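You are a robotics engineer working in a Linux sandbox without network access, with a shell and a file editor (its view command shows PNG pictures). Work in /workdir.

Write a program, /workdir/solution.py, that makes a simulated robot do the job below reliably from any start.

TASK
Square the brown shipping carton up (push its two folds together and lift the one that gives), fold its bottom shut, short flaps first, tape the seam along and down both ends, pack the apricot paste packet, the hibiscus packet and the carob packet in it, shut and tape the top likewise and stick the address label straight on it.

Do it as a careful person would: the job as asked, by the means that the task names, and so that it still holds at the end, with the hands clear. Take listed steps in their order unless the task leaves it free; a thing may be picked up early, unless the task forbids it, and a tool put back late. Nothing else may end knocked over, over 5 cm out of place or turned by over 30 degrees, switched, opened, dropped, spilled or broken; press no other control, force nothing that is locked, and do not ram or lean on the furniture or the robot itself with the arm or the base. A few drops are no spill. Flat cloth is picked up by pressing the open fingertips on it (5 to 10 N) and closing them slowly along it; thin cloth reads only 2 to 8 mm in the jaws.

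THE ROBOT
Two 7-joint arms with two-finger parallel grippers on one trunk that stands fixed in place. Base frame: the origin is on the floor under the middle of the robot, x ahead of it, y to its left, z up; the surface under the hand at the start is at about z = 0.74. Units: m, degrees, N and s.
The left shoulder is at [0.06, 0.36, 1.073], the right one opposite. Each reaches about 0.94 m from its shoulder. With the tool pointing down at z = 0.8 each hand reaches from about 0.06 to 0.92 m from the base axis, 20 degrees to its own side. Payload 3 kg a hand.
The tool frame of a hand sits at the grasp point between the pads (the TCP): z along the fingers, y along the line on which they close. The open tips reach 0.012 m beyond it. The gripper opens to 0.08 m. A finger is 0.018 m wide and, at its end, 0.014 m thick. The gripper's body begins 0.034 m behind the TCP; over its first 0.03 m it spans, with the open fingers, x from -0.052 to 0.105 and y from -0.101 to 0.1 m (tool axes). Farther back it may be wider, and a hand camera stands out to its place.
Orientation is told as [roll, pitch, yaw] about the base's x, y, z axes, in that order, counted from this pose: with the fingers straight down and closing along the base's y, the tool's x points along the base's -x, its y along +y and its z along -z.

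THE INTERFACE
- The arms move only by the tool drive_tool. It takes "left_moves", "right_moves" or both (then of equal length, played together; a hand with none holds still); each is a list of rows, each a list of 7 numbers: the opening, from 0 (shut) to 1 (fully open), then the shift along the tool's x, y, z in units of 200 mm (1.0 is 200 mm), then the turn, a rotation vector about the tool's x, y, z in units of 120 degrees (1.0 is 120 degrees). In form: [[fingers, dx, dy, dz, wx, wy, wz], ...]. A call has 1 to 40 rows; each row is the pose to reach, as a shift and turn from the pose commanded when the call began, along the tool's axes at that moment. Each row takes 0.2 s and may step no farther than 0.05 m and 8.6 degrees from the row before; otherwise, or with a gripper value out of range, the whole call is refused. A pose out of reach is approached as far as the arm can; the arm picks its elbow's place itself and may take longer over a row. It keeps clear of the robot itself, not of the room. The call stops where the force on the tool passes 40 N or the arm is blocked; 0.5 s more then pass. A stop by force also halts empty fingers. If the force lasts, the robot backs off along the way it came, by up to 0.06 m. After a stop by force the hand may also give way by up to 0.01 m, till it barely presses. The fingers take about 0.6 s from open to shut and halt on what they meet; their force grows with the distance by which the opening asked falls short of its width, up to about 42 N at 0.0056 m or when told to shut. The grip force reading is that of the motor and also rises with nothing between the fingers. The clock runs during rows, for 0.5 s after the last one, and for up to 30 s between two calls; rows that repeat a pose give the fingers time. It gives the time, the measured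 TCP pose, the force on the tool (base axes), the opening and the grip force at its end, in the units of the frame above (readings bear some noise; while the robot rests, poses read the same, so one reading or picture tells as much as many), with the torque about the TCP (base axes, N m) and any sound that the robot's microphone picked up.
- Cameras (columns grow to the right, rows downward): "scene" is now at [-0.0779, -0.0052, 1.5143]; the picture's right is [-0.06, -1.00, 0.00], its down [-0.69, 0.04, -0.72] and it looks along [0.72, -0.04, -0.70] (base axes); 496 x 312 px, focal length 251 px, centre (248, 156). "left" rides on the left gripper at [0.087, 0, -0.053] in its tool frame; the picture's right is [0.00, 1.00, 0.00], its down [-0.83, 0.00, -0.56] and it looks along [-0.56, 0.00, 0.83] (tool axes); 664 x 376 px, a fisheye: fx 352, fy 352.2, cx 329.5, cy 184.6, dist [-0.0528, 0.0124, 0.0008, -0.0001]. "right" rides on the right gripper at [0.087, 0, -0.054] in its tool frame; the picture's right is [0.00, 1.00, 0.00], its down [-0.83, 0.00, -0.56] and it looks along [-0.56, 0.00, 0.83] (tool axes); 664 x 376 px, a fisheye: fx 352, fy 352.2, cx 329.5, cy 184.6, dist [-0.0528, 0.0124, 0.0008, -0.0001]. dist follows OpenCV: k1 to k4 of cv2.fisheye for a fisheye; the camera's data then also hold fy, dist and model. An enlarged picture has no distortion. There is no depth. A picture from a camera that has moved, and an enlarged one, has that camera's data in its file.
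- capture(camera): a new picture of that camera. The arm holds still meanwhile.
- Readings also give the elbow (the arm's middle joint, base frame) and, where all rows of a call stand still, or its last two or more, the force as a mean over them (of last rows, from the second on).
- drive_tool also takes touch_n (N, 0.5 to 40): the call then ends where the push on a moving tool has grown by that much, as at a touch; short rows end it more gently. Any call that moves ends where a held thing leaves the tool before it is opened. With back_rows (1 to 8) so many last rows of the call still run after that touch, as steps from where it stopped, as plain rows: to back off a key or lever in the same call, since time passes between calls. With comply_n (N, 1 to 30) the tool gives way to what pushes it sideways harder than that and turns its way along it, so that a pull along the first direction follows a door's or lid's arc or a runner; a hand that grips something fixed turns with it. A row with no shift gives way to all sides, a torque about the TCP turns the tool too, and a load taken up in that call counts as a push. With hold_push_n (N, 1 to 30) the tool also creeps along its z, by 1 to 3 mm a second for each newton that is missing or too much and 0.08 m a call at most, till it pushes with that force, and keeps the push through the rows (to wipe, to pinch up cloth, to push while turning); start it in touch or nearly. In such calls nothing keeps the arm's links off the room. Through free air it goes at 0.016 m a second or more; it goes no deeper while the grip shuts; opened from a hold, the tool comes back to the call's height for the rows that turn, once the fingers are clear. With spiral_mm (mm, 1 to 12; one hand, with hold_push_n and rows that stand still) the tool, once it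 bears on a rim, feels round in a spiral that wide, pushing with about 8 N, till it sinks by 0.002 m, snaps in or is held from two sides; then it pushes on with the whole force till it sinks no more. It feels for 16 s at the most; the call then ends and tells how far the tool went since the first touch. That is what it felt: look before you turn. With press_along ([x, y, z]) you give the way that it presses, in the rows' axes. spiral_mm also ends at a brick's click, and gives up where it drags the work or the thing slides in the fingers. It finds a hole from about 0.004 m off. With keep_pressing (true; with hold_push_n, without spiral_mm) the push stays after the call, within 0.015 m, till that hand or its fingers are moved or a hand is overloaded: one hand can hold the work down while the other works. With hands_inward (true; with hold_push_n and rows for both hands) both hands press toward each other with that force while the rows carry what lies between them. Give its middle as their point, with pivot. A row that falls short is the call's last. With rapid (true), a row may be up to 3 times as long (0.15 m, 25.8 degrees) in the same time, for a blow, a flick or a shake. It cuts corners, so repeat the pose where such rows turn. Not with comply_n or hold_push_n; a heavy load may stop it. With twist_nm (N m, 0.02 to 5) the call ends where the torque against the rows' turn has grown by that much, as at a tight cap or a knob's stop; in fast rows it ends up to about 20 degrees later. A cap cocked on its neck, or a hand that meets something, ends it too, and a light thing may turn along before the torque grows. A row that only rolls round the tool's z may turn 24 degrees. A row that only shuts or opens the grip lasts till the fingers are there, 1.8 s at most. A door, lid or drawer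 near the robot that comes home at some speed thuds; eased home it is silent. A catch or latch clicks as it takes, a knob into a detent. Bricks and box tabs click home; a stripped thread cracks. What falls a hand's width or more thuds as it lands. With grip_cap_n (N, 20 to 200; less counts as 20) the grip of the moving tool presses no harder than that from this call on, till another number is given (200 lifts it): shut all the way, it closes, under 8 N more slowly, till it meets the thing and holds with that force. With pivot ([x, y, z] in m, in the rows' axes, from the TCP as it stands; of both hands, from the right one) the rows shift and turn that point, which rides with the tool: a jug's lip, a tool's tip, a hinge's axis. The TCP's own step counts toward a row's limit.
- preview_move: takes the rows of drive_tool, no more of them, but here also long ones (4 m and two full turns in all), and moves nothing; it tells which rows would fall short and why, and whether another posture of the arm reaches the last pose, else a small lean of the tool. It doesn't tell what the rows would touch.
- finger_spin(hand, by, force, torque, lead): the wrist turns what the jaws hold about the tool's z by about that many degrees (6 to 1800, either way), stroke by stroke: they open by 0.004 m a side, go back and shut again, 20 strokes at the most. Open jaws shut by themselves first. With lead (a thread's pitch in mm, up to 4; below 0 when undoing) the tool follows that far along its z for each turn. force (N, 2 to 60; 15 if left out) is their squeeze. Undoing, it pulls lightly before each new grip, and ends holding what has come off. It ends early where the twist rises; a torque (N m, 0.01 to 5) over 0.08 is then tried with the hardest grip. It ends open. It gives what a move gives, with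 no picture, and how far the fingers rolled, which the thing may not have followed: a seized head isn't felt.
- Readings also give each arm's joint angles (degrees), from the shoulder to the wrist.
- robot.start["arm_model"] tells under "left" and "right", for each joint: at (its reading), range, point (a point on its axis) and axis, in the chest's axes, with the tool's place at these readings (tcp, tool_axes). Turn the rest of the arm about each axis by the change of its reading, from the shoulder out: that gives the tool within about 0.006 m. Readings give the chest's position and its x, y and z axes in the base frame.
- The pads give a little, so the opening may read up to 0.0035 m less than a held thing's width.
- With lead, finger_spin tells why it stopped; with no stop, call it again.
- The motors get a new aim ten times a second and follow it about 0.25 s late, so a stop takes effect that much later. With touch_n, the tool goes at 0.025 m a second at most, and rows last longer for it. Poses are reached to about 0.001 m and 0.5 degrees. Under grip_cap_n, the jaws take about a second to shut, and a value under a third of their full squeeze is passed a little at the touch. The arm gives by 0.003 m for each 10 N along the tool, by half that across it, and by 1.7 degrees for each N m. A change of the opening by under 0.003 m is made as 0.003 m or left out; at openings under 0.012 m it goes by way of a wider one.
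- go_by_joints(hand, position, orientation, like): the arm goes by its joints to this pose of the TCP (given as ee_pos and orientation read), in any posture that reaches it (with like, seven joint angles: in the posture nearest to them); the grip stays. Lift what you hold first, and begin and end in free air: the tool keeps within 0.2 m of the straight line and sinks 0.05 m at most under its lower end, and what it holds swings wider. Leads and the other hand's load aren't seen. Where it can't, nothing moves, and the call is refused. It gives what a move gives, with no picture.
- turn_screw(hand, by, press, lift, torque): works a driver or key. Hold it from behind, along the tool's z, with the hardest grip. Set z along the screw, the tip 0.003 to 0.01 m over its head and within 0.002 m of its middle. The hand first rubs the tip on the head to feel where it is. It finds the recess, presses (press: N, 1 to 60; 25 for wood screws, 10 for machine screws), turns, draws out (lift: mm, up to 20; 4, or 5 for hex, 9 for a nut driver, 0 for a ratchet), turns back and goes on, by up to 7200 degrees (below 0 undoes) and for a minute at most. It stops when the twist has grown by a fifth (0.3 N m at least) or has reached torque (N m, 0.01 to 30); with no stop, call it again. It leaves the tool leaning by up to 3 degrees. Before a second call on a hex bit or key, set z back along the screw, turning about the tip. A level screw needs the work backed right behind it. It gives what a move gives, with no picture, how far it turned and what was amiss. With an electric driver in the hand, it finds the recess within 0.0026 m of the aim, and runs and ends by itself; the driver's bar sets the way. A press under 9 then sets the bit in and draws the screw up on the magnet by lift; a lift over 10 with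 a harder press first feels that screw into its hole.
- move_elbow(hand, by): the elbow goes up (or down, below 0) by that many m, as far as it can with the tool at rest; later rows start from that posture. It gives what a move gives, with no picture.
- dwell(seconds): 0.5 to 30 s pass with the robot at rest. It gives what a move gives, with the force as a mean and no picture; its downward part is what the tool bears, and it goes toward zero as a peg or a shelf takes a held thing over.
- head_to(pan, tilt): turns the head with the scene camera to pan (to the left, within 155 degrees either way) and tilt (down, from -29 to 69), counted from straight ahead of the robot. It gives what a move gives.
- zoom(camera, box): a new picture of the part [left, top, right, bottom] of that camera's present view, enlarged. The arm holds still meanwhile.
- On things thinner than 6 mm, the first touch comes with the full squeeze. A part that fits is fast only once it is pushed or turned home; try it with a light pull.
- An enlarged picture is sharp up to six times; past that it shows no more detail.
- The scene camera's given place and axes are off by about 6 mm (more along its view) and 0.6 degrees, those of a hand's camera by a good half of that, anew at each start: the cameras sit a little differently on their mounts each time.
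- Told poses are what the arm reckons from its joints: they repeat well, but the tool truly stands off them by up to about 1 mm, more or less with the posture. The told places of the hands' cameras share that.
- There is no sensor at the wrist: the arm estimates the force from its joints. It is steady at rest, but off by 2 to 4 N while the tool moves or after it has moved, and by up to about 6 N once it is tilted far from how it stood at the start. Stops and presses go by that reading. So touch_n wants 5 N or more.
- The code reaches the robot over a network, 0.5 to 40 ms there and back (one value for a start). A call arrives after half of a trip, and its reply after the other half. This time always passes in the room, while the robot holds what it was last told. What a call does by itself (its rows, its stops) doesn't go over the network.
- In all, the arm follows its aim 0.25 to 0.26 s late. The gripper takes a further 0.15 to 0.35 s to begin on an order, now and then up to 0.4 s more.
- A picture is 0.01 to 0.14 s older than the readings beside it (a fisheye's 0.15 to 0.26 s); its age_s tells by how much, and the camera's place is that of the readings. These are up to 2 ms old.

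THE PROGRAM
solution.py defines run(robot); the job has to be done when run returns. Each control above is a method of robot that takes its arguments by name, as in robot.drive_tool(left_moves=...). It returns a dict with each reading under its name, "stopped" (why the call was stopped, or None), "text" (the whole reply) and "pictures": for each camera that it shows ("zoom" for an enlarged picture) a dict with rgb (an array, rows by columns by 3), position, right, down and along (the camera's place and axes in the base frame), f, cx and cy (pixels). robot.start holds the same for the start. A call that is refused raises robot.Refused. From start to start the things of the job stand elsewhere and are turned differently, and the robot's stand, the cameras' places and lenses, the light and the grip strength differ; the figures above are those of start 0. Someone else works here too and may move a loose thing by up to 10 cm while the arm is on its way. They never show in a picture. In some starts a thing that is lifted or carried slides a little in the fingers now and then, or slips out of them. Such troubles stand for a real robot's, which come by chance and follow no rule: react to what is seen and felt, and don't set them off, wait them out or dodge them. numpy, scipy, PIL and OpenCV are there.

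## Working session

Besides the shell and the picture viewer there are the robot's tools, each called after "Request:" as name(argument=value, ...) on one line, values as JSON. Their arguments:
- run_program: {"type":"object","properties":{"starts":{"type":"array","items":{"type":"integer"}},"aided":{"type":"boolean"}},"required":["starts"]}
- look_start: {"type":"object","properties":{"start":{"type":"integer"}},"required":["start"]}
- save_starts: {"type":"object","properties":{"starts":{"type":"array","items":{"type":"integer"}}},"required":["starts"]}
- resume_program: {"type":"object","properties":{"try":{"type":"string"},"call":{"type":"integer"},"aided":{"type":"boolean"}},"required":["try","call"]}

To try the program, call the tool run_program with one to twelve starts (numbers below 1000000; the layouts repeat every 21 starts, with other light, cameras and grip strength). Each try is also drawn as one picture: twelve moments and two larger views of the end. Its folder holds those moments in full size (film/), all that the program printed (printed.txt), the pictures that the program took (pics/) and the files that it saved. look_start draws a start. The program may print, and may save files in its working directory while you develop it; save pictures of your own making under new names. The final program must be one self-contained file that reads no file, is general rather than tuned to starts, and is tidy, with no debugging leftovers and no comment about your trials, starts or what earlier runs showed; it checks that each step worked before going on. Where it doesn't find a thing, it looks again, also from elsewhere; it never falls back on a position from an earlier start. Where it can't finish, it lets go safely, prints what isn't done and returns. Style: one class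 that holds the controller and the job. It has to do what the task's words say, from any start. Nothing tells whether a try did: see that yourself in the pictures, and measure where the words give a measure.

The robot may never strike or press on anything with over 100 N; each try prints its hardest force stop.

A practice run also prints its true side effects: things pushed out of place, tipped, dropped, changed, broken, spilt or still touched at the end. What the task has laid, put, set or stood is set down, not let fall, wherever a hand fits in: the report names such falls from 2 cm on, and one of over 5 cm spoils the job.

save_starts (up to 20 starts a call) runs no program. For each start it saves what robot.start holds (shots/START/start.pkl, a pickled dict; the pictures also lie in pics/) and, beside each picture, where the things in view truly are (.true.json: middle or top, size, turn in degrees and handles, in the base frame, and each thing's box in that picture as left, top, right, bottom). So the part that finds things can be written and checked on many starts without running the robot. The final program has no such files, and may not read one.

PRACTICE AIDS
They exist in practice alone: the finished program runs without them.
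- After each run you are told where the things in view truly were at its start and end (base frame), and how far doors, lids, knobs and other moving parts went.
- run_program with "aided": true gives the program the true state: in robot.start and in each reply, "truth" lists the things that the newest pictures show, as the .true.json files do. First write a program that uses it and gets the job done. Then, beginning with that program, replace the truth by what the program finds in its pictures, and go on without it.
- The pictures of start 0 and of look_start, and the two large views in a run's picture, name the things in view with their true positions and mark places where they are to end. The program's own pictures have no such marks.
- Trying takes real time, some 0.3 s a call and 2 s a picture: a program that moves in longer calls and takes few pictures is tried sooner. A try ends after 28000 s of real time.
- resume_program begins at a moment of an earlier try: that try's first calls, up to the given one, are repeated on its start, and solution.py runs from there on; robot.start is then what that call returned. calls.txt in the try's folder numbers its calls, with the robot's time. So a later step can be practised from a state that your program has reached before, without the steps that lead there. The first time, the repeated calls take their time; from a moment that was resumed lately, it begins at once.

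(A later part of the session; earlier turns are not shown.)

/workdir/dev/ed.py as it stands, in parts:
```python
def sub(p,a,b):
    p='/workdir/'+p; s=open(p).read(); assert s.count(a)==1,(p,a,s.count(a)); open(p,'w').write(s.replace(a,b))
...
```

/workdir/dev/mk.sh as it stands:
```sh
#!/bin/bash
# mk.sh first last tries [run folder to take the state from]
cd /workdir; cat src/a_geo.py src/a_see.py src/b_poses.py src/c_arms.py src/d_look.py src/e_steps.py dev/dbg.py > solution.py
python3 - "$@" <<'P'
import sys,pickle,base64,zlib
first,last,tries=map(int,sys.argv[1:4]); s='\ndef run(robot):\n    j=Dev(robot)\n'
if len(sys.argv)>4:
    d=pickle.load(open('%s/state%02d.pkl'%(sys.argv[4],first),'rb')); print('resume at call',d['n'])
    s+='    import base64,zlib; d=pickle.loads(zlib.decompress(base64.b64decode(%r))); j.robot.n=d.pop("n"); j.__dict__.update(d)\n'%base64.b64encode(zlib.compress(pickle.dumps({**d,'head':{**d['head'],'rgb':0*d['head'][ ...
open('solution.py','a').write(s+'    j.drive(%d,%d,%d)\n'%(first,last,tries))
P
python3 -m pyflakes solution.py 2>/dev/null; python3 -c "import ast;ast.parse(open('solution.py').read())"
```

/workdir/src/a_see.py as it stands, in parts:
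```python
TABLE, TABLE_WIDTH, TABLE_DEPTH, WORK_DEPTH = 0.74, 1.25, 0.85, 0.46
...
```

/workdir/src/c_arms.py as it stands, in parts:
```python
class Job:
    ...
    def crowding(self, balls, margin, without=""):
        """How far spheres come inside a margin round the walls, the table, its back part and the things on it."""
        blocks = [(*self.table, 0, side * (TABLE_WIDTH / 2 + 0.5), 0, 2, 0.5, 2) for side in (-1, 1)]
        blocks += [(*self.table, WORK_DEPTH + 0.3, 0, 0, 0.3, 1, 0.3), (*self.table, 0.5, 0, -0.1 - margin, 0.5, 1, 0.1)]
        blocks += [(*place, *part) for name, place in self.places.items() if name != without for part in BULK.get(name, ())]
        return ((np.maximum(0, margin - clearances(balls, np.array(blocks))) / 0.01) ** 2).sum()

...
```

```bash
cd /workdir; cat src/d_look.py; cat dev/dbg.py dev/sum.sh dev/lg.sh dev/ed.py
```

```text
    # ---------------------------------------------------------------- looking

    def blind(self, camera):
        """Spheres round the parts of the robot that a camera may have in view."""
        return np.vstack([carried(fingers(self.aim[hand][2]), *self.pose(hand)) + (0, 0, 0, 0.004) if hand == camera else
                          spheres(hand, self.reading(hand, "joint angles"), self.aim[hand][2]) + (0, 0, 0, 0.015) for hand in HANDS])

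    def shoot(self, camera, corners=None):
        """A new picture with what is needed to chart it; that of the head is enlarged round the given corners."""
        if camera in HANDS:
            self.wait(0.5)
            picture = self.robot.capture(camera=camera)["pictures"][camera]
        else:
            pixels = np.clip(project(self.head, corners), 0, self.head["rgb"].shape[1::-1])
            picture = self.robot.zoom(camera=camera, box=[int(v) for v in (*pixels.min(0), *pixels.max(0))])["pictures"]["zoom"]
            picture = {**picture, **{key: self.skew[0] @ picture[key] for key in ("position", "right", "down", "along")}}
            picture["position"] += self.skew[1]
        return picture, self.tint[camera], self.blind(camera), self.table

    def on_table(self, x, y):
        front, ahead = frame(*self.table)
        return 0 < (vec(x, y, 0) - front) @ ahead < WORK_DEPTH and abs((vec(x, y, 0) - front) @ left_of(ahead)) < TABLE_WIDTH / 2

    def find_table(self, shots):
        views = [chart(*shot, vec(0.8, 0, TABLE), 1.2, 0.01) for shot in shots]
        rows, columns = np.nonzero(sum(view["table"] for view in views) > 0.5)
        if len(rows) < 1000:
            raise RuntimeError("the table is not in view")
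        middle = views[0]["corner"] + 0.01 * vec(np.median(columns), np.median(rows), 0)
        fits = [fit(views, table_model, (*(middle - 0.35 * heading(yaw))[:2], yaw), (0.08, 0.08, 10)) for yaw in range(-60, 61, 30)]
        self.table = max(fits, key=lambda place: agreement(views, table_model(*place)))

    def choose_parks(self):
        """Finds each hand a place that is clear of the walls and of the head's view of the table's middle."""
        front, ahead = frame(*self.table)
        eye, middle = vec(*self.robot.start["pictures"]["scene"]["position"]), front + 0.2 * ahead + 0.05 * left_of(ahead) + 0.85 * Z
        view = np.array([(*(eye + (middle - eye) * f), 0.27 * f) for f in np.linspace(0.2, 1, 12)])
        for hand in HANDS:
            goals = [{hand: (SHOULDER[hand] + 0.42 * heading(bearing) + 0.05 * Z, leaning(ahead, 0, -1), 1.0)} for bearing in range(-60, 61, 5)]
            sweeps = [self.sweep(hand, [goal]) for goal in goals]
            costs = [cost + max(0, -gap(balls[4:], view)) / 0.01 + np.linalg.norm(goal[hand][0] - middle) for (cost, balls), goal in zip(sweeps, goals)]
            self.parks[hand] = goals[np.argmin(costs)][hand]
        self.robot.head_to(pan=yaw_of(middle - eye), tilt=42)
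        self.head = self.robot.capture(camera="scene")["pictures"]["scene"]

    def spot(self, name, shot, centre, span, pitch):
        """How like a thing the best match in one picture is, and its place."""
        model, colour, size, height = THINGS[name]
        views = [chart(*shot, flat(centre) + (TABLE + height) * Z, span, pitch)]
        place = search(views, model, colour, size, self.on_table)
        return (-1, None) if place is None else (likeness(views, model(*place)), place)

    def survey(self, *names):
        """Looks for things from the parking places and, while one is missing, from along the table's edge."""
        front, ahead = frame(*self.table)
        self.park()
        shots = [self.shoot(hand) for hand in HANDS] + [self.shoot("scene", block(*self.table, (0.25, 0, 0.05), (0.25, 0.62, 0.05)))]
        viewpoints = [("left", 0.33), ("right", -0.3), ("left", 0.05), ("right", -0.05)]
        while True:
            for name in list(names):
                sightings = [self.spot(name, shot, front + 0.23 * ahead, 0.65, 0.003) for shot in shots]
                best, place = max(sightings, key=lambda sighting: sighting[0])
                if best > LIKE:
                    near = [other for like, other in sightings if like > 0.7 * best and math.dist(other[:2], place[:2]) < 0.03]
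                    self.places[name] = vec(*np.mean(near, 0)[:2], place[2])
                    names = [other for other in names if other != name]
            if not names:
                return
            if not viewpoints:
                raise RuntimeError("not found: " + ", ".join(names))
            hand, side = viewpoints.pop(0)
            R = leaning(ahead, 0, -1)
            self.swing_to(hand, self.hover(hand, front + 0.08 * ahead + side * left_of(ahead), R, 1.1), R)
            shots = [self.shoot(hand)]
            self.park(hand)

    def see_carton(self, model, *guesses):
        """The carton's place and shape in the head's picture, near one of the guesses or wherever it has got to."""
        self.park()
        x, y, yaw, *shape = guesses[0]
        shot = self.shoot("scene", block(x, y, 0, (0, 0, 0.12), (0.24, 0.28, 0.12)))
        views = [chart(*shot, vec(x, y, TABLE + 0.08), 0.36, 0.0016, blur=1.5)]
        fits = [fit(views, model, guess) for guess in guesses]
        if max(likeness(views, model(*values)) for values in fits) < 0.7:
            fits.append(search(views, model, "brown", 0.2, self.on_table, yaw + vec(-24, -12, 0, 12, 24), shape))
        values = max((values for values in fits if values is not None), key=lambda values: agreement(views, model(*values)))
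        if likeness(views, model(*values)) < 0.55:
            raise RuntimeError("the carton does not have the shape that it should")
        return values

    def see_box(self, place, short, long):
        """Measures the standing carton; the arguments tell where it is expected and how its flaps are bent."""
        values = self.see_carton(box_model(self.rim), (*place, short, long))
        self.box, self.bends = values[:3], values[3:]

    def measure_flat(self):
        """Measures the flat carton from two opposite sides, so that a hand camera's errors cancel, and sets the head right by it."""
        self.skew = np.eye(3), np.zeros(3)
        before = self.see_carton(flat_model, self.places["carton"])
        centre = frame(*before)[0]
        hand = min(HANDS, key=lambda hand: np.linalg.norm(centre - SHOULDER[hand]))
        out = unit(flat(centre - SHOULDER[hand]))
        fits, slots = [], 0
        for d in (left_of(out), -left_of(out)):
            self.approach({hand: (centre - 0.08 * out - 0.11 * d + 1.02 * Z, leaning(d, 0, -1), 1.0)}, height=1.02)
            views = [chart(*self.shoot(hand), centre + (TABLE + 0.01) * Z, 0.3, 0.0012, blur=2)]
            fits.append(fit(views, flat_model, before))
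            slots += agreement(views, slots_model(*fits[-1])) - agreement(views, slots_model(*fits[-1] + 180 * Z))
        self.places["carton"] = after = self.see_carton(flat_model, before)
        if math.dist(before[:2], after[:2]) > 0.012 or math.dist(fits[0][:2], fits[1][:2]) > 0.025:
            raise RuntimeError("the carton has moved")
        seen, true = self.see_carton(flat_model, (*after, 0)), np.mean(fits, 0)
        spin = turn(Z, true[2] - seen[2])
        self.skew = spin, flat(true) - spin @ flat(seen) - Z * seen[3] / 1000
        self.places["carton"] = true + 180 * (slots < 0) * Z

    def reach_for(self, name, grasp, jaws):
        """Brings a hand close to a thing, looking at it from there until it is where it was thought; gives the grasp."""
        for _ in range(4):
            place = self.places[name]
            goal = grasp(place)
            (hand,) = goal
            near = moved(goal, 0.04 * Z, 0.04, jaws)
            if np.linalg.norm(near[hand][0] - self.aim[hand][0]) < 0.04:
                self.move(near)
            else:
                self.approach(near, goal)
            like, found = self.spot(name, self.shoot(hand), place, 0.22, 0.0012)
            if like > LIKE:
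                self.places[name] = found
                if math.dist(found[:2], place[:2]) < 0.02 and abs(wrap(found[2] - place[2], 180)) < 12:
                    return grasp(found)
            else:
                self.survey(name)
        raise RuntimeError(f"the {name} was not where it had been seen")


# ---- development helpers
import sys, pickle, copy, traceback
_LOG=open('log.txt','w')
def log(*a): _LOG.write(' '.join(str(x) for x in a)+'\n'); _LOG.flush()
def truth(out): return {t['name'].replace('brown shipping carton','C').strip():t for t in out.get('truth',[])}
def fmt(a,k=1,n=0): return '['+' '.join('%.*f'%(n,x*k) for x in a)+']'
def where():
    f=sys._getframe(); names=[]
    while f:
        n=f.f_code.co_name
        if n not in ('where','f','<module>','<listcomp>','<genexpr>','<lambda>','<dictcomp>','run','drive','move'): names.append(n)
        if n=='drive': break
        f=f.f_back
    return '.'.join(names[::-1])
def true_place(T,name):
    k={'carton':'C','label':'address label','tape gun':'red tape gun'}.get(name,name)
    if k not in T: return None
    c=vec(*T[k]['centre']); y=T[k]['yaw']; a=heading(y)
    if name=='carton': c=c+0.07*a
    if name=='label': y+=90
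    if name=='tape gun': c=c+0.037*a+0.006*left_of(a)
    return vec(c[0],c[1],y)
class Spy:
    def __init__(s,r): s.r=r; s.start=r.start; s.Refused=r.Refused; s.n=0; s.T=truth(r.start)
    def __getattr__(s,name):
        def f(**kw):
            s.n+=1
            try: o=getattr(s.r,name)(**kw)
            except s.Refused as e: log('#%d'%s.n,where(),name,'REFUSED',str(e)[:200]); raise
            s.T.update(truth(o)); T=truth(o); line='#%d t%.0f %s %s'%(s.n,o.get('time',-1),where(),name[:2])
            for h in HANDS:
                if h+'_moves' in kw or kw.get('hand')==h: line+=' | %s%s F%s T%s o%.1f q%s'%(h[0].upper(),fmt(o[h+'_ee_pos'],1000),fmt(o[h+'_wrist_force']),fmt(o[h+'_torque'],1,2),1000*o[h+'_opening'],fmt(o[h+'_joint angles']))
            line+=' || '+' '.join('%s=%.0f'%(''.join(w[0] for w in n.split()[1:]),t['now']) for n,t in sorted(T.items()) if 'now' in t and abs(t['now'])>1.5 and 'back wall' not in n)
            if 'C' in T: line+=' C%s y%.0f t%s'%(fmt(T['C']['centre'],1000),T['C']['yaw'],T['C']['tilt'])
            log(line)
            note=[l[:200] for l in o['text'].split('\n') if name in('drive_tool','go_by_joints','dwell') and not l.startswith(('left_','right_','time','chest','head','truth','left joints','right joints','stops so far'))]
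            if note: log('   NOTE',s.n,note)
            return o
        return f
class Dev(Job):
    def __init__(s,robot): super().__init__(Spy(robot)); s.k=0; s.dump=[]
    def shoot(s,camera,corners=None):
        shot=super().shoot(camera,corners); s.k+=1
        pickle.dump({'n':s.robot.n,'camera':camera,'where':where(),'tint':shot[1],'blind':shot[2],'skew':s.skew,'T':s.robot.T,'table':s.table,'places':dict(s.places),'rim':s.rim,'box':s.box,'bends':s.bends},open('shot%03d.pkl'%s.robot.n,'wb')); return shot
    def spot(s,name,shot,centre,span,pitch):
        like,p=super().spot(name,shot,centre,span,pitch); t=true_place(s.robot.T,name)
        log('   SPOT',name,'%.2f'%like,p is not None and fmt(p*(1000,1000,1)),'err',None if t is None or p is None else fmt((*1000*(p-t)[:2],wrap(p[2]-t[2],180)))); return like,p
    def see_carton(s,model,*guess):
        v=super().see_carton(model,*guess); T=s.robot.T; t=None
        if 'C' in T:
            c=flat(T['C']['centre']); u=heading(T['C']['yaw']); n=left_of(u)
            t=c+0.07*u if model is flat_model else c+u*(0.07-run_in(v[3])) if model is tube_model else c+n*0.0718*np.sign(n@(flat(v[:3])-c))
        log('   SEE',model.__name__,fmt(v[:2],1000),fmt(v[2:]),'err',t is not None and fmt((*1000*(v[:2]-t[:2]),wrap(v[2]-T['C']['yaw'],180)),1,1)); return v
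    def measure_flat(s):
        super().measure_flat(); t=true_place(s.robot.T,'carton'); p=s.places['carton']
        log('   FLAT',fmt(p*(1000,1000,1)),'skew',fmt(s.skew[1]+s.skew[0]@flat(p)-flat(p),1000,1),'%.1f'%yaw_of(s.skew[0][:,0]),'err',t is not None and fmt((*1000*(p-t)[:2],wrap(p[2]-t[2])),1,1))
    def best_place(s,costs,yaws):
        p=super().best_place(costs,yaws); log('   PLAN',costs.__name__,fmt(p*(1000,1000,1)),fmt(costs(p),1,1)); return p
    KEEP=('aim','tint','places','parks','loads','table','head','bench','dock','box','bends','skew','rim')
    def drive(s,first=0,last=99,tries=2):
        for k,(what,step) in list(enumerate(s.steps()))[first:last]:
            pickle.dump({'n':s.robot.n,**{a:copy.deepcopy(getattr(s,a)) for a in s.KEEP}},open('state%02d.pkl'%k,'wb'))
            for t in range(tries):
                log('STEP',k,what,'at call',s.robot.n,'t=%.0f'%s.state['time'])
                try: step(); break
                except (RuntimeError,s.robot.Refused) as e:
                    log('FAILED',k,repr(e),'|',' < '.join('%s:%d'%(f.name,f.lineno) for f in traceback.extract_tb(e.__traceback__)[::-1])); print('FAILED',k,what,e)
                    if t==tries-1: return
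                    s.back_off()
        log('DONE t=%.0f'%s.state['time'])
#!/bin/bash
# sum.sh run-prefix [pattern]
for d in /workdir/runs/$1*; do echo "== $(basename $d)"; grep -h "${2:-FAILED\|NOTE\|DONE\|FLAT}" $d/log.txt | cut -c1-${3:-220}; done
#!/bin/bash
# lg.sh run from to : calls from..to without pictures, joint angles kept only with Q=1
awk -v a=$2 -v b=${3:-9999} '/^#/{n=substr($1,2)+0} n>=a && n<=b' /workdir/runs/$1/log.txt | grep -v " dw ||.*shoot\|shoot.* dw\| ca ||\| zo ||" | sed 's/see_carton.see_carton/see/; s/^\(\S* \S* \)[a-z_]*\./\1/' | if [ -z "$Q" ]; then sed 's/ q\[[^]]*\]//g'; else cat; fi | if [ -z "$T" ]; then sed 's/ T\[[^]]*\]//g'; else cat; fi | cut -c1-260
def sub(p,a,b):
    p='/workdir/'+p; s=open(p).read(); assert s.count(a)==1,(p,a,s.count(a)); open(p,'w').write(s.replace(a,b))
def redef(p,name,new):
    """replace a def (method or function) by new text"""
    import re
    p='/workdir/'+p; s=open(p).read(); m=re.search(r'^( *)def %s\(.*?(?=^\n+(?:\1)?\S|\Z)'%name,s,re.S|re.M)
    L=s.split('\n'); i=s[:m.start()].count('\n'); ind=len(m.group(1)); j=i+1
    while j<len(L) and (not L[j].strip() or len(L[j])-len(L[j].lstrip())>ind): j+=1
    while not L[j-1].strip(): j-=1
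    open(p,'w').write('\n'.join(L[:i]+(new.strip('\n').split('\n') if new else [])+L[j+(not new):]))
```

```bash
cd /workdir; cat src/e_steps.py
```

```text
    # ---------------------------------------------------------------- the carton

    def squeeze(self, k):
        """How hard the hands press towards each other; k points to the left one."""
        return (self.reading("left", "wrist_force") - self.reading("right", "wrist_force")) @ k / 2

    def drag(self, start, end):
        """Presses on the flat carton and draws it along the table, turning it where there is room for that."""
        def route(via):
            stops = [start, vec(*via, start[2]), vec(*via, end[2]), end]
            return [start] + [between(a, b, f) for a, b in zip(stops, stops[1:]) for f in (0.2, 0.4, 0.6, 0.8, 1)]

        def cost(*via):
            return (sum(self.crowding(outline(place, (HALF_FLAT, HALF_TUBE)), 0.015) for place in route(via))
                    + (math.dist(start[:2], via) ** 2 + math.dist(via, end[:2]) ** 2) / 0.05 ** 2)

        places = route(descend(cost, (start + end)[:2] / 2, (0.03, 0.03), 40))
        ways = [[pressing(hand, place, spin, lean) for place in places] for hand in HANDS for spin in (0, 90, 180, 270) for lean in (0, 25)]
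        way = min(ways, key=lambda way: self.trouble(*way))
        self.approach(moved(way[0], 0.025 * Z), *way)
        self.move(way[0], step=0.003)
        self.move(*way, step=0.006, swing=3)
        self.move(moved(way[-1], 0.04 * Z), step=0.01)

    def lay_out(self):
        """Moves the flat carton to where both hands have room at its folds."""
        self.places["carton"] = self.see_carton(flat_model, self.places["carton"])
        goal = self.best_place(self.squaring_cost, range(-120, -44, 15))
        for _ in range(4):
            place = self.places["carton"]
            if sum(self.squaring_cost(place)) < sum(self.squaring_cost(goal)) + 1.5 or (math.dist(place[:2], goal[:2]) < 0.006 and abs(wrap(place - goal)[2]) < 3):
                return
            self.drag(place, goal)
            self.places["carton"] = self.see_carton(flat_model, goal, between(place, goal, 0.5), place)
        raise RuntimeError("the flat carton did not come along")

    def see_tube(self):
        """Measures the carton at any stage of being squared up and gives the angle of its short walls."""
        *place, angle = self.see_carton(tube_model, *((*self.places["carton"], angle) for angle in (85, 45, 5)))
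        self.places["carton"] = vec(*place)
        return angle

    def squeeze_folds(self, fold, u):
        """Pushes the folds together until the one that gives can be lifted, and tells how far that took."""
        free, push = self.squeeze(-u), 0.008
        for _ in range(6):
            self.move(fold(0, push), step=0.004)
            missing = 30 - self.squeeze(-u) + free
            if missing < 2:
                return push
            push += min(0.006, 0.00045 * missing)
        raise RuntimeError("the hands did not meet the carton's folds")

    def square_up(self):
        """Raises the short walls and bends them well past upright, as they spring back."""
        start = self.see_tube()
        if start < 12:
            start = 0
            self.lay_out()
        place = self.places["carton"]
        fold, u = functools.partial(folding, place, self.folder(place)[1]), heading(place[2])
        self.approach(moved(fold(start, -0.014), 0.04 * Z), fold(60, 0))
        self.lower(fold(start, -0.012))
        push = 0 if start else self.squeeze_folds(fold, u)
        arc = ((4, 1), (7, 0.94), (11, 0.7), (15, 0.47), (20, 0.3), (30, 0.18), *((angle, 0) for angle in (40, 50, 60, 68, 75, 80, 85, 90)))
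        self.move(*(fold(angle, max(0.002, share * push), np.interp(angle, (50, 60, 75, 85), (0, 0.002, 0.002, 0.008)))
                    for angle, share in arc if angle > min(start, 84)), step=0.006)
        self.move(self.here("left", by=0.05 * Z - 0.03 * u), self.here("left", by=0.22 * Z - 0.13 * u))
        self.move(*({"right": fold(angle, 0.002, 0.008 - (angle - 90) / 9000)["right"]} for angle in range(95, 141, 5)), step=0.008)
        self.wait(6)
        self.move(*({"right": fold(angle, 0, -0.001)["right"]} for angle in range(130, 79, -10)), step=0.012)
        self.move(self.here("right", by=0.03 * Z + 0.02 * u))
        angle = self.see_tube()
        if abs(angle - 90) > 14:
            raise RuntimeError("the carton did not stay square")
        middle, u = frame(*self.places["carton"])
        self.box = vec(*(middle + u * (run_in(angle) - HALF_WIDE * (1 - cos(angle))))[:2], yaw_of(-u))

    def tumble(self, start, shape):
        """Takes the carton between the hands, turns its near side up and sets it down on the bench."""
        clamp = functools.partial(tumbling, start, self.bench, shape, self.tumbler(start, self.bench, shape, (35, 42, 50))[1])
        self.approach(*(clamp(f, 0.015) for f in np.linspace(0, 1, 5)))
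        free = self.squeeze(heading(start[2]))
        self.move(clamp(0, -0.005), step=0.004)
        if self.squeeze(heading(start[2])) - free < 4:
            raise RuntimeError("the hands did not meet the carton's sides")
        self.move(*(clamp(f, -0.005, 0.015) for f in np.linspace(0, 1, 16)), step=0.02)
        self.move(clamp(1, -0.005, 0.0005), step=0.004)
        self.move(clamp(1, 0.02), step=0.005)

    def stand_up(self):
        self.tumble(self.box, TUBE_UP)
        self.see_box(self.bench, 0, 0)

    def turn_over(self):
        self.tumble(self.box + 90 * Z, BOX_OVER)
        self.tumble(self.bench, BOX_UP)
        self.rim = LOW_RIM
        self.see_box(self.bench + 90 * Z, 0, 0)

    def bring(self, goal, sides):
        """Slides the standing carton to a place by one of the flaps on the given sides, unless it is there."""
        for attempt in range(3):
            start, (short, long) = self.box, self.bends
            if math.dist(start[:2], goal[:2]) < 0.015 and abs(wrap(goal[2] - start[2], 180)) < 5:
                self.box = vec(*start[:2], goal[2] + wrap(start[2] - goal[2], 180))
                return
            ways = [[pinching(hand, between(start, end, f), self.rim, side, long if side % 180 else short, camera) for f in np.linspace(0, 1, 9)]
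                    for end in (goal, goal + 180 * Z) if abs(wrap(end[2] - start[2])) < 120
                    for hand in HANDS for side in sides for camera in (1, -1)]
            way = min(ways, key=lambda way: self.trouble(*way[::2]))
            self.approach(moved(way[0], back=0.045, jaws=0.6), *way[::2])
            self.move(moved(way[0], jaws=0.6), step=0.015)
            self.move(way[0], rest=5, grip_cap_n=200)
            self.move(*way, step=0.015, swing=5)
            self.move(moved(way[-1], jaws=0.5), rest=3)
            self.move(moved(way[-1], back=0.06, jaws=0.5))
            self.see_box(goal, short, long)
        raise RuntimeError("the carton did not come along")

    def spread_flaps(self, place, half):
        push = functools.partial(spreading, place, half)
        self.approach(moved(push(-16), 0.05 * Z), push(90))
        self.move(*(push(bend) for bend in (-16, *range(0, 91, 15))), step=0.008)
        self.wait(4)
        self.move(*(push(bend) for bend in (75, 60, 45, 30, 15)), step=0.015)
        self.move(moved(push(15), 0.08 * Z))

    def open_long_flaps(self):
        self.bring(self.bench + 90 * Z, (0, 180))
        self.spread_flaps(self.box - 90 * Z, HALF_WIDE)
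        self.see_box(self.box, self.bends[0], -45)
        if self.bends[1] > -25:
            raise RuntimeError("the long flaps did not stay open")

    def open_short_flaps(self):
        self.bring(self.bench, (0, 180))
        self.spread_flaps(self.box, HALF_LONG)
        self.see_box(self.box, -45, self.bends[1])
        if self.bends[0] > -25:
            raise RuntimeError("the short flaps did not stay open")

    def fold_short_flaps(self):
        self.bring(self.bench, (90, 270))
        push = functools.partial(tucking, self.box, self.rim)
        self.approach(push(-0.075, 0.022, 0.2), push(0.038, 0))
        self.move(push(-0.05, 0.024, 0.2), push(-0.03, 0.038, 0.6), push(-0.008, 0.045), push(0.02, 0.04), push(0.033, 0.025),
                  push(0.038, 0.005), push(0.038, -0.01), push(0.034, -0.022), push(0.026, -0.027), step=0.006)
        self.wait(10)
        self.move(push(0.035, 0.04), step=0.012)
        self.move(push(-0.02, 0.1))
        self.see_box(self.box, 80, self.bends[1])
        if self.bends[0] < 45:
            raise RuntimeError("the short flaps did not stay down")

    def fold_long_flaps(self):
        self.bring(self.dock, (90, 270))
        push = functools.partial(closing, self.box, self.rim)
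        self.approach(push(-70, 0.08), push(90))
        self.move(*(push(bend) for bend in range(-45, 91, 15)), step=0.007)
        self.wait(10)
        self.move(*(push(bend) for bend in (75, 60, 45, 30)), step=0.012)
        self.see_box(self.box, 90, 50)
        if self.bends[1] < 35:
            raise RuntimeError("the long flaps did not stay down")

    # ---------------------------------------------------------------- things in the hand

    def take(self, name, grasp, jaws, widths, force):
        """Closes a hand on a thing and lifts it a little."""
        goal = self.reach_for(name, grasp, jaws)
        (hand,) = goal
        self.move(moved(goal, back=0.035, jaws=jaws), step=0.02)
        self.move(moved(goal, jaws=jaws), step=0.01)
        self.move(goal, rest=5, grip_cap_n=force)
        if not widths[0] < self.reading(hand, "opening") < widths[1]:
            raise RuntimeError(f"the jaws missed the {name}")
        self.loads[hand] = goal
        self.move(moved(goal, 0.045 * Z), step=0.008)

    def put_back(self, hand, height):
        """Sets what a hand holds down where it was taken from."""
        goal = self.loads[hand]
        self.approach(moved(goal, 0.05 * Z), goal, height=height)
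        self.move(moved(goal, 0.003 * Z), step=0.005)
        del self.loads[hand]
        self.move(moved(goal, 0.003 * Z, jaws=0.8), rest=3)
        self.move(moved(goal, 0.003 * Z, 0.08, 0.8))

    def pack(self, name):
        goal = packing(self.box, *SLOTS[name])
        self.take(name, lambda place: packet_grasp(place, PACKETS[name][3]), 0.85, (0.024, 0.058), 20)
        p, R, _ = self.aim["left"]
        self.move({"left": (flat(p) + 0.97 * Z, R, 0.0)}, moved(goal, Z * (0.97 - goal["left"][0][2])), moved(goal, 0.08 * Z))
        self.move(goal, step=0.008)
        if self.reading("left", "opening") < 0.02:
            raise RuntimeError(f"the {name} has slipped out")
        del self.loads["left"]
        self.move(moved(goal, jaws=0.76), rest=4)
        self.move(moved(goal, 0.05 * Z, jaws=0.76), step=0.015)
        self.move(moved(goal, 0.2 * Z, jaws=0.76))

    # ---------------------------------------------------------------- the tape

    def tape(self):
        self.take("tape gun", gun_grasp, 0.7, (0.015, 0.028), 200)
        self.run_tape(self.box, self.rim + (BOARD if self.rim == HIGH_RIM else 0.0005))
        self.park("right")
        self.put_back("left", 1.2)
        self.see_box(self.box, 90, 90)
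        if self.bends[1] < 82:
            raise RuntimeError("the tape does not hold the flaps down")

    def run_tape(self, place, top):
        """Rolls the gun up the near end, along the seam and down the far end, and tips it there to cut the tape."""
        radius, leg, t = 0.0125, 0.038, heading(place[2])
        n, end, off = left_of(t), HALF_LONG + BOARD + radius, np.zeros(3)

        def gun(*point):
            return moved(taping(place, top, *point), off)

        def roll(*points):
            self.move(*(gun(*point) for point in points), step=0.003)

        def astray(*point):
            """How far the roller really stands from a point."""
            (p, R), (p0, R0, _) = self.pose("left"), taping(place, top, *point)["left"]
            return p - p0 + (R - R0) @ GUN_AXES.T @ (ROLLER - GRIP)

        def press_wall(point, way):
            roll(point)
            free = self.reading("left", "torque") @ n
            for _ in range(12):
                missing = 5.5 - (self.reading("left", "torque") @ n - free) * (way @ t) / 0.16
                if missing < 0.4:
                    return
                off[:] += way * min(0.003, 0.001 * missing)
                roll(point)
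            raise RuntimeError("the roller did not find the carton's end")

        def press_top(point, free):
            for _ in range(8):
                roll(point)
                missing = 7.5 - (self.reading("left", "wrist_force")[2] - free)
                off[2] -= 0.0004 * missing * (abs(missing) > 2)
                if missing < 2:
                    return
            raise RuntimeError("the roller did not find the carton's top")

        def steady(options, guns):
            goal = steadying(place, top, *self.steadier(place, top, options, guns)[1])
            self.approach(moved(goal, 0.08 * Z - 0.1 * n), goal, height=top + 0.14)
            self.move(moved(goal, 0.06 * Z))
            free = self.reading("right", "wrist_force")[2]
            for depth in (0.004, 0.007, 0.01, 0.013):
                self.move(moved(goal, -depth * Z), step=0.006)
                if self.reading("right", "wrist_force")[2] - free > 14:
                    return

        def let_go():
            self.move(self.here("right", by=0.03 * Z), step=0.01)
            self.move(self.here("right", by=0.05 * Z - 0.16 * n))

        self.rise("left", height=1.2)
        self.swing_to("left", *gun(-0.16, 0.08, -10)["left"][:2], self.course("left", [gun(*point) for point in GUN_STARTS + GUN_ENDS])[1][1])
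        self.move(gun(-0.15, 0, -25), gun(-0.14, -leg, -25), step=0.02)
        steady(AHEAD_OF_GUN, GUN_STARTS)
        self.sounds = ""
        off[:] = -0.005 * t
        press_wall((-end, -leg, -25), t)
        roll((-end, -0.004, -25))
        off[:] = t * (astray(-end, 0, -25) @ t)
        roll((-end - 0.001, 0.004, -25), (-end + 0.005, radius + 0.003, -25), (-0.1, radius + 0.004, -25))
        free = self.reading("left", "wrist_force")[2]
        press_top((-0.1, radius, -25), free)
        roll((-0.075, radius, -25))
        let_go()
        for s, lean in ((-0.045, -10), (-0.015, 5), (0.015, 20), (0.045, 35), (0.075, 50), (0.098, 50)):
            press_top((s, radius, lean), free)
        steady(BEHIND_GUN, GUN_ENDS)
        off[2] = astray(0, radius, 50)[2]
        roll((0.104, radius, 50), (end - 0.005, radius + 0.002, 50), (end + 0.006, 0.004, 50), (end + 0.006, -0.012, 50))
        off[:] += 0.006 * t
        press_wall((end, -0.012, 50), -t)
        roll((end, -leg - 0.006, 50))
        off[:] += 0.004 * t
        roll((end, -leg - 0.006, 50))
        self.move(gun(end, -leg - 0.006, 36), swing=2)
        self.move(gun(end + 0.035, -leg, 36), step=0.004)
        self.move(gun(end + 0.035, 0.05, 36), step=0.01)
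        let_go()
        self.move(gun(end, 0.13, 20))

    # ---------------------------------------------------------------- the label

    def stick_label(self):
        centre, t = frame(*self.box)
        place = vec(*(centre - 0.004 * t - 0.028 * left_of(t))[:2], self.box[2])

        def grasp(found):
            middle, d = frame(*found)
            return label_grasp(middle - d * LABEL_LONG / 6 + (TABLE + FEEDER) * Z, d, 55)

        goal = self.reach_for("label", grasp, 0.8)
        d = heading(self.places["label"][2])
        self.move(moved(goal, -0.04 * d, jaws=0.8), step=0.02)
        self.move(moved(goal, jaws=0.8), step=0.008)
        self.move(goal, rest=5, grip_cap_n=200)
        self.move(*(moved(goal, f * d + h * Z) for f, h in ((0.002, 0.015), (0.012, 0.04), (0.03, 0.075), (0.02, 0.13))), step=0.005)
        self.move(moved(labelling(place, 45), 0.05 * Z), moved(labelling(place, 45), 0.008 * Z), step=0.015)
        self.move(*(labelling(place, slope) for slope in range(45, -1, -9)), moved(labelling(place, 0), -0.002 * Z), step=0.003)
        self.move(moved(labelling(place, 0), 0.001 * Z, jaws=0.16), rest=3)
        self.move(self.here("right", back=0.025), step=0.003)
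        self.move(self.here("right", by=0.06 * Z), step=0.01)
        ways = [[steadying(place, LOW_RIM + 0.0005, s, 0, lean, -1, 0.45) for s in (0.045, 0.02, 0, -0.025, -0.047)] for lean in (0, 20, 40)]
        way = min(ways, key=lambda way: self.trouble(*way))
        self.approach(moved(way[0], 0.05 * Z), *way, height=0.95)
        for k, dab in enumerate(way):
            self.move(moved(dab, (0.04 if k > 2 else 0.012) * Z), step=0.015)
            self.move(moved(dab, -0.003 * Z), moved(dab, 0.012 * Z), step=0.006)
        self.park()

    # ---------------------------------------------------------------- the job

    def find_carton(self):
        self.find_table([(picture, self.tint[camera], self.blind(camera), None) for camera, picture in self.robot.start["pictures"].items()])
        self.choose_parks()
        self.survey("carton")

    def find_things(self):
        """Finds the rest, the tray being under the packets, and chooses the places for the work."""
        self.survey("label", "tape gun", *PACKETS)
        a, b = max(itertools.combinations([self.places[name] for name in PACKETS], 2), key=lambda ends: math.dist(ends[0][:2], ends[1][:2]))
        self.places["tray"] = vec(*(a + b)[:2] / 2, yaw_of(b - a))
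        self.bench = self.best_place(self.bench_cost, (90, 105, 75, 120))
        self.dock = self.best_place(self.dock_cost, (25, 10, 40))

    def back_off(self):
        """Puts down what is held, opens the hands and takes them out of the way."""
        for hand in HANDS:
            if hand in self.loads and self.reading(hand, "opening") > 0.012:
                self.put_back(hand, 1.2)
            self.loads.pop(hand, None)
            self.move(self.here(hand, jaws=max(0.6, self.aim[hand][2])), rest=3)
            self.move(self.here(hand, back=0.03), step=0.01)
        self.park()

    def steps(self):
        return [("find the carton", self.find_carton), ("measure the carton", self.measure_flat),
                ("find the other things", self.find_things), ("square the carton up", self.square_up),
                ("stand it on its top", self.stand_up), ("fold the bottom's short flaps", self.fold_short_flaps),
                ("fold the bottom's long flaps", self.fold_long_flaps), ("tape the bottom", self.tape), ("turn the carton over", self.turn_over),
                ("open the long flaps", self.open_long_flaps), ("open the short flaps", self.open_short_flaps),
                *((f"pack the {name}", functools.partial(self.pack, name)) for name in PACKETS),
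                ("fold the top's short flaps", self.fold_short_flaps), ("fold the top's long flaps", self.fold_long_flaps),
                ("tape the top", self.tape), ("stick the label on", self.stick_label)]
```

```bash
cd /workdir; python3 - <<'P'
exec(open('dev/ed.py').read())
sub('src/c_arms.py','''        blocks += [(*self.table, WORK_DEPTH + 0.3, 0, 0, 0.3, 1, 0.3), (*self.table, 0.5, 0, -0.1 - margin, 0.5, 1, 0.1)]
''','''        blocks += [(*self.table, WORK_DEPTH + 0.3 + back, 0, 0, 0.3, 1, height) for back, height in ((0, 0.1), (0.05, 0.3))]
        blocks += [(*self.table, 0.5, 0, -0.1 - margin, 0.5, 1, 0.1)]
''')
P
dev/mk.sh 0 99 1
```

```text
(no output)
```

Request:
run_program(starts=[0,2,4], aided=true)

```text
start 0: the program ran to its end; ended at 233 s after 106 calls; force stops 0; side effects: none; picture: runs/046_start0/film.png
truly, at the start (base frame, m): brown shipping carton middle [0.688, 0.038, 0.742], turned -85.0 degrees; apricot paste packet middle [0.73, 0.441, 0.759], turned -1.0 degrees; brown shipping carton inside top [0.643, 0.034, 0.813], turned -85.0 degrees; hibiscus packet middle [0.729, 0.356, 0.764], turned -1.0 degrees; carob packet middle [0.727, 0.271, 0.762], turned -1.0 degrees; address label middle [0.637, -0.451, 0.815], turned -73.0 degrees; brown shipping carton back wall middle [0.7, -0.102, 0.751], turned to 178.0 degrees (shut 90.0, open 0.0); brown shipping carton back bottom flap middle [0.614, -0.109, 0.751], turned to 0.0 degrees (shut 90.0, open 0.0); brown shipping carton back top flap middle [0.786, -0.094, 0.751], turned to 0.0 degrees (shut 90.0, open 0.0); packet tray middle [0.729, 0.356, 0.746], turned -91.0 degrees; brown shipping carton front bottom flap middle [0.602, 0.03, 0.742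], turned to 0.0 degrees (shut 90.0, open 0.0); brown shipping carton left wall middle [0.685, 0.073, 0.748], turned to 2.0 degrees (shut 90.0, open 0.0); brown shipping carton front top flap middle [0.774, 0.045, 0.742], turned to 0.0 degrees (shut 90.0, open 0.0); brown shipping carton left bottom flap middle [0.603, 0.066, 0.748], turned to 0.0 degrees (shut 90.0, open 0.0); label feeder middle [0.662, -0.443, 0.777], turned -73.0 degrees; brown shipping carton left top flap middle [0.767, 0.08, 0.748], turned to 0.0 degrees (shut 90.0, open 0.0)
truly, at the end (base frame, m): brown shipping carton middle [0.725, -0.04, 0.861], turned 26.0 degrees; apricot paste packet middle [0.73, 0.441, 0.759], turned -1.0 degrees; hibiscus packet middle [0.729, 0.356, 0.764], turned -1.0 degrees; carob packet middle [0.727, 0.271, 0.762], turned -1.0 degrees; address label middle [0.637, -0.451, 0.815], turned -73.0 degrees; brown shipping carton right bottom flap middle [0.76, 0.058, 0.909], turned to 88.6 degrees (shut 90.0, open 0.0); brown shipping carton back bottom flap middle [0.68, 0.067, 0.935], turned to 50.0 degrees (shut 90.0, open 0.0); brown shipping carton right wall middle [0.793, 0.073, 0.861], turned to 87.3 degrees (shut 90.0, open 0.0); brown shipping carton back wall middle [0.668, 0.092, 0.861], turned to 92.7 degrees (shut 90.0, open 0.0); brown shipping carton front bottom flap middle [0.713, -0.015, 0.935], turned to 50.5 degrees (shut 90.0, open 0.0); brown shipping carton right top flap middle [0.793, 0.072, 0.779], turned to -0.0 degrees (shut 90.0, open 0.0); brown shipping carton left bottom flap middle [0.633, -0.006, 0.909], turned to 88.6 degrees (shut 90.0, open 0.0); red tape gun middle [0.897, 0.298, 0.769], turned -91.0 degrees; brown shipping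 carton back top flap middle [0.668, 0.091, 0.775], turned to 1.4 degrees (shut 90.0, open 0.0); packet tray middle [0.729, 0.356, 0.746], turned -91.0 degrees; brown shipping carton left wall middle [0.6, -0.02, 0.861], turned to 87.3 degrees (shut 90.0, open 0.0)
truly, parts that move: brown shipping carton back wall turns from 90 (shut) to 0 (open) degrees: 178 at the start, 45 to 178 on the way, 92.7 at the end; brown shipping carton back bottom flap turns from 90 (shut) to 0 (open) degrees: 0 at the start, 0 to 85.8 on the way, 50 at the end; brown shipping carton back top flap turns from 90 (shut) to 0 (open) degrees: 0 at the start, 0 to 1.4 on the way, 1.4 at the end; brown shipping carton front bottom flap turns from 90 (shut) to 0 (open) degrees: 0 at the start, -1.9 to 86.5 on the way, 50.5 at the end; brown shipping carton left wall turns from 90 (shut) to 0 (open) degrees: 2 at the start, 2 to 135 on the way, 87.3 at the end; brown shipping carton front top flap turns from 90 (shut) to 0 (open) degrees: 0 at the start, 0 to 1.6 on the way, 1.6 at the end; brown shipping carton left bottom flap turns from 90 (shut) to 0 (open) degrees: 0 at the start, 0 to 143.1 on the way, 88.6 at the end; brown shipping carton left top flap turns from 90 (shut) to 0 (open) degrees: 0 at the start, 0 to 0 on the way, -0 at the end
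FAILED 7 tape the bottom a hand fell short of its goal

start 2: the program ran to its end; ended at 124 s after 69 calls; force stops 0; side effects: none; picture: runs/046_start2/film.png
truly, at the start (base frame, m): brown shipping carton middle [0.753, 0.003, 0.742], turned -89.0 degrees; apricot paste packet middle [0.663, 0.355, 0.759], turned 5.0 degrees; brown shipping carton inside top [0.708, 0.002, 0.813], turned -89.0 degrees; hibiscus packet middle [0.67, 0.27, 0.764], turned 5.0 degrees; carob packet middle [0.677, 0.185, 0.762], turned 5.0 degrees; address label middle [0.703, -0.332, 0.815], turned -114.0 degrees; packet tray middle [0.67, 0.27, 0.746], turned -85.0 degrees; brown shipping carton back bottom flap middle [0.669, -0.138, 0.751], turned to 0.0 degrees (shut 90.0, open 0.0); label feeder middle [0.727, -0.342, 0.777], turned -114.0 degrees; brown shipping carton back wall middle [0.755, -0.137, 0.751], turned to 178.0 degrees (shut 90.0, open 0.0); brown shipping carton front bottom flap middle [0.666, 0.002, 0.742], turned to 0.0 degrees (shut 90.0, open 0.0); brown shipping carton left bottom flap middle [0.67, 0.037, 0.748], turned to 0.0 degrees (shut 90.0, open 0.0); red tape gun middle [0.871, 0.351, 0.769], turned -93.0 degrees; brown shipping carton left wall middle [0.752, 0.038, 0.748], turned to 2.0 degrees (shut 90.0, open 0.0); brown shipping carton back top flap middle [0.841, -0.135, 0.751], turned to 0.0 degrees (shut 90.0, open 0.0); brown shipping carton left top flap middle [0.834, 0.04, 0.748], turned to 0.0 degrees (shut 90.0, open 0.0)
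truly, at the end (base frame, m): brown shipping carton middle [0.791, 0.02, 0.742], turned -81.0 degrees; apricot paste packet middle [0.663, 0.355, 0.759], turned 5.0 degrees; brown shipping carton inside top [0.747, 0.013, 0.813], turned -81.0 degrees; hibiscus packet middle [0.67, 0.27, 0.764], turned 5.0 degrees; carob packet middle [0.677, 0.185, 0.762], turned 5.0 degrees; address label middle [0.703, -0.332, 0.815], turned -113.0 degrees; brown shipping carton left wall middle [0.785, 0.055, 0.748], turned to 2.0 degrees (shut 90.0, open 0.0); brown shipping carton left top flap middle [0.867, 0.068, 0.748], turned to 0.0 degrees (shut 90.0, open 0.0); brown shipping carton left bottom flap middle [0.704, 0.041, 0.748], turned to 0.0 degrees (shut 90.0, open 0.0); brown shipping carton right bottom flap middle [0.739, -0.166, 0.744], turned to -0.0 degrees (shut 90.0, open 0.0); brown shipping carton back wall middle [0.814, -0.118, 0.751], turned to 178.0 degrees (shut 90.0, open 0.0); label feeder middle [0.727, -0.342, 0.777], turned -113.0 degrees; brown shipping carton front top flap middle [0.876, 0.034, 0.742], turned to 0.1 degrees (shut 90.0, open 0.0); brown shipping carton front bottom flap middle [0.706, 0.006, 0.742], turned to 0.0 degrees (shut 90.0, open 0.0); brown shipping carton back top flap middle [0.899, -0.104, 0.751], turned to 0.0 degrees (shut 90.0, open 0.0); brown shipping carton back bottom flap middle [0.729, -0.132, 0.751], turned to 0.0 degrees (shut 90.0, open 0.0)
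truly, parts that move: brown shipping carton back bottom flap turns from 90 (shut) to 0 (open) degrees: 0 at the start, 0 to 0 on the way, 0 at the end; brown shipping carton back wall turns from 90 (shut) to 0 (open) degrees: 178 at the start, 178 to 178 on the way, 178 at the end; brown shipping carton front bottom flap turns from 90 (shut) to 0 (open) degrees: 0 at the start, 0 to 0 on the way, 0 at the end; brown shipping carton left bottom flap turns from 90 (shut) to 0 (open) degrees: 0 at the start, 0 to 0 on the way, 0 at the end; brown shipping carton left wall turns from 90 (shut) to 0 (open) degrees: 2 at the start, 2 to 2 on the way, 2 at the end; brown shipping carton back top flap turns from 90 (shut) to 0 (open) degrees: 0 at the start, 0 to 0 on the way, 0 at the end; brown shipping carton left top flap turns from 90 (shut) to 0 (open) degrees: 0 at the start, 0 to 0 on the way, 0 at the end; brown shipping carton right bottom flap turns from 90 (shut) to 0 (open) degrees: -0 at the start, -0 to -0 on the way, -0 at the end
FAILED 3 square the carton up a hand came down on something

start 4: the program ran to its end; ended at 142 s after 65 calls; force stops 0; side effects: parcel right is still touched; picture: runs/046_start4/film.png
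truly, at the start (base frame, m): brown shipping carton middle [0.562, 0.435, 0.742], turned -45.0 degrees; apricot paste packet middle [0.277, 0.714, 0.759], turned 42.0 degrees; brown shipping carton inside top [0.53, 0.404, 0.813], turned -45.0 degrees; hibiscus packet middle [0.334, 0.651, 0.764], turned 42.0 degrees; carob packet middle [0.391, 0.588, 0.762], turned 42.0 degrees; address label middle [0.824, 0.167, 0.815], turned -58.0 degrees; brown shipping carton left bottom flap middle [0.479, 0.402, 0.748], turned to 0.0 degrees (shut 90.0, open 0.0); packet tray middle [0.334, 0.651, 0.746], turned -48.0 degrees; brown shipping carton left wall middle [0.537, 0.46, 0.748], turned to 2.0 degrees (shut 90.0, open 0.0); brown shipping carton front bottom flap middle [0.501, 0.374, 0.742], turned to 0.0 degrees (shut 90.0, open 0.0); brown shipping carton left top flap middle [0.595, 0.519, 0.748], turned to 0.0 degrees (shut 90.0, open 0.0); brown shipping carton front top flap middle [0.623, 0.497, 0.742], turned to 0.0 degrees (shut 90.0, open 0.0); red tape gun middle [0.459, 0.831, 0.769], turned -59.0 degrees; brown shipping carton back bottom flap middle [0.6, 0.275, 0.751], turned to 0.0 degrees (shut 90.0, open 0.0); brown shipping carton right bottom flap middle [0.628, 0.253, 0.744], turned to -0.0 degrees (shut 90.0, open 0.0); brown shipping carton back wall middle [0.661, 0.337, 0.751], turned to 178.0 degrees (shut 90.0, open 0.0)
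truly, at the end (base frame, m): brown shipping carton middle [0.645, 0.301, 0.742], turned -129.0 degrees; apricot paste packet middle [0.277, 0.714, 0.759], turned 42.0 degrees; brown shipping carton inside top [0.61, 0.329, 0.813], turned -129.0 degrees; hibiscus packet middle [0.334, 0.651, 0.764], turned 42.0 degrees; carob packet middle [0.391, 0.588, 0.762], turned 42.0 degrees; address label middle [0.824, 0.167, 0.815], turned -58.0 degrees; brown shipping carton right wall middle [0.59, 0.233, 0.811], turned to 105.9 degrees (shut 90.0, open 0.0); brown shipping carton right top flap middle [0.655, 0.181, 0.811], turned to -0.0 degrees (shut 90.0, open 0.0); brown shipping carton right bottom flap middle [0.526, 0.284, 0.811], turned to 0.1 degrees (shut 90.0, open 0.0); brown shipping carton back wall middle [0.669, 0.331, 0.88], turned to 74.1 degrees (shut 90.0, open 0.0); brown shipping carton left wall middle [0.723, 0.4, 0.81], turned to 105.9 degrees (shut 90.0, open 0.0); brown shipping carton back top flap middle [0.736, 0.277, 0.88], turned to 0.0 degrees (shut 90.0, open 0.0); brown shipping carton back bottom flap middle [0.601, 0.385, 0.88], turned to 0.0 degrees (shut 90.0, open 0.0); brown shipping carton left top flap middle [0.788, 0.348, 0.81], turned to 0.0 degrees (shut 90.0, open 0.0); brown shipping carton left bottom flap middle [0.659, 0.451, 0.81], turned to 0.0 degrees (shut 90.0, open 0.0); parcel leaflet middle [0.91, 0.614, 0.873], turned -55.0 degrees
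truly, parts that move: brown shipping carton left bottom flap turns from 90 (shut) to 0 (open) degrees: 0 at the start, 0 to 0 on the way, 0 at the end; brown shipping carton left wall turns from 90 (shut) to 0 (open) degrees: 2 at the start, 2 to 108.2 on the way, 105.9 at the end; brown shipping carton front bottom flap turns from 90 (shut) to 0 (open) degrees: 0 at the start, 0 to 0.1 on the way, 0.1 at the end; brown shipping carton left top flap turns from 90 (shut) to 0 (open) degrees: 0 at the start, 0 to 0 on the way, 0 at the end; brown shipping carton front top flap turns from 90 (shut) to 0 (open) degrees: 0 at the start, 0 to 0.3 on the way, 0.3 at the end; brown shipping carton back bottom flap turns from 90 (shut) to 0 (open) degrees: 0 at the start, 0 to 0 on the way, 0 at the end; brown shipping carton right bottom flap turns from 90 (shut) to 0 (open) degrees: -0 at the start, -0 to 0.1 on the way, 0.1 at the end; brown shipping carton back wall turns from 90 (shut) to 0 (open) degrees: 178 at the start, 71.8 to 178 on the way, 74.1 at the end
FAILED 3 square the carton up a hand fell short of its goal
```

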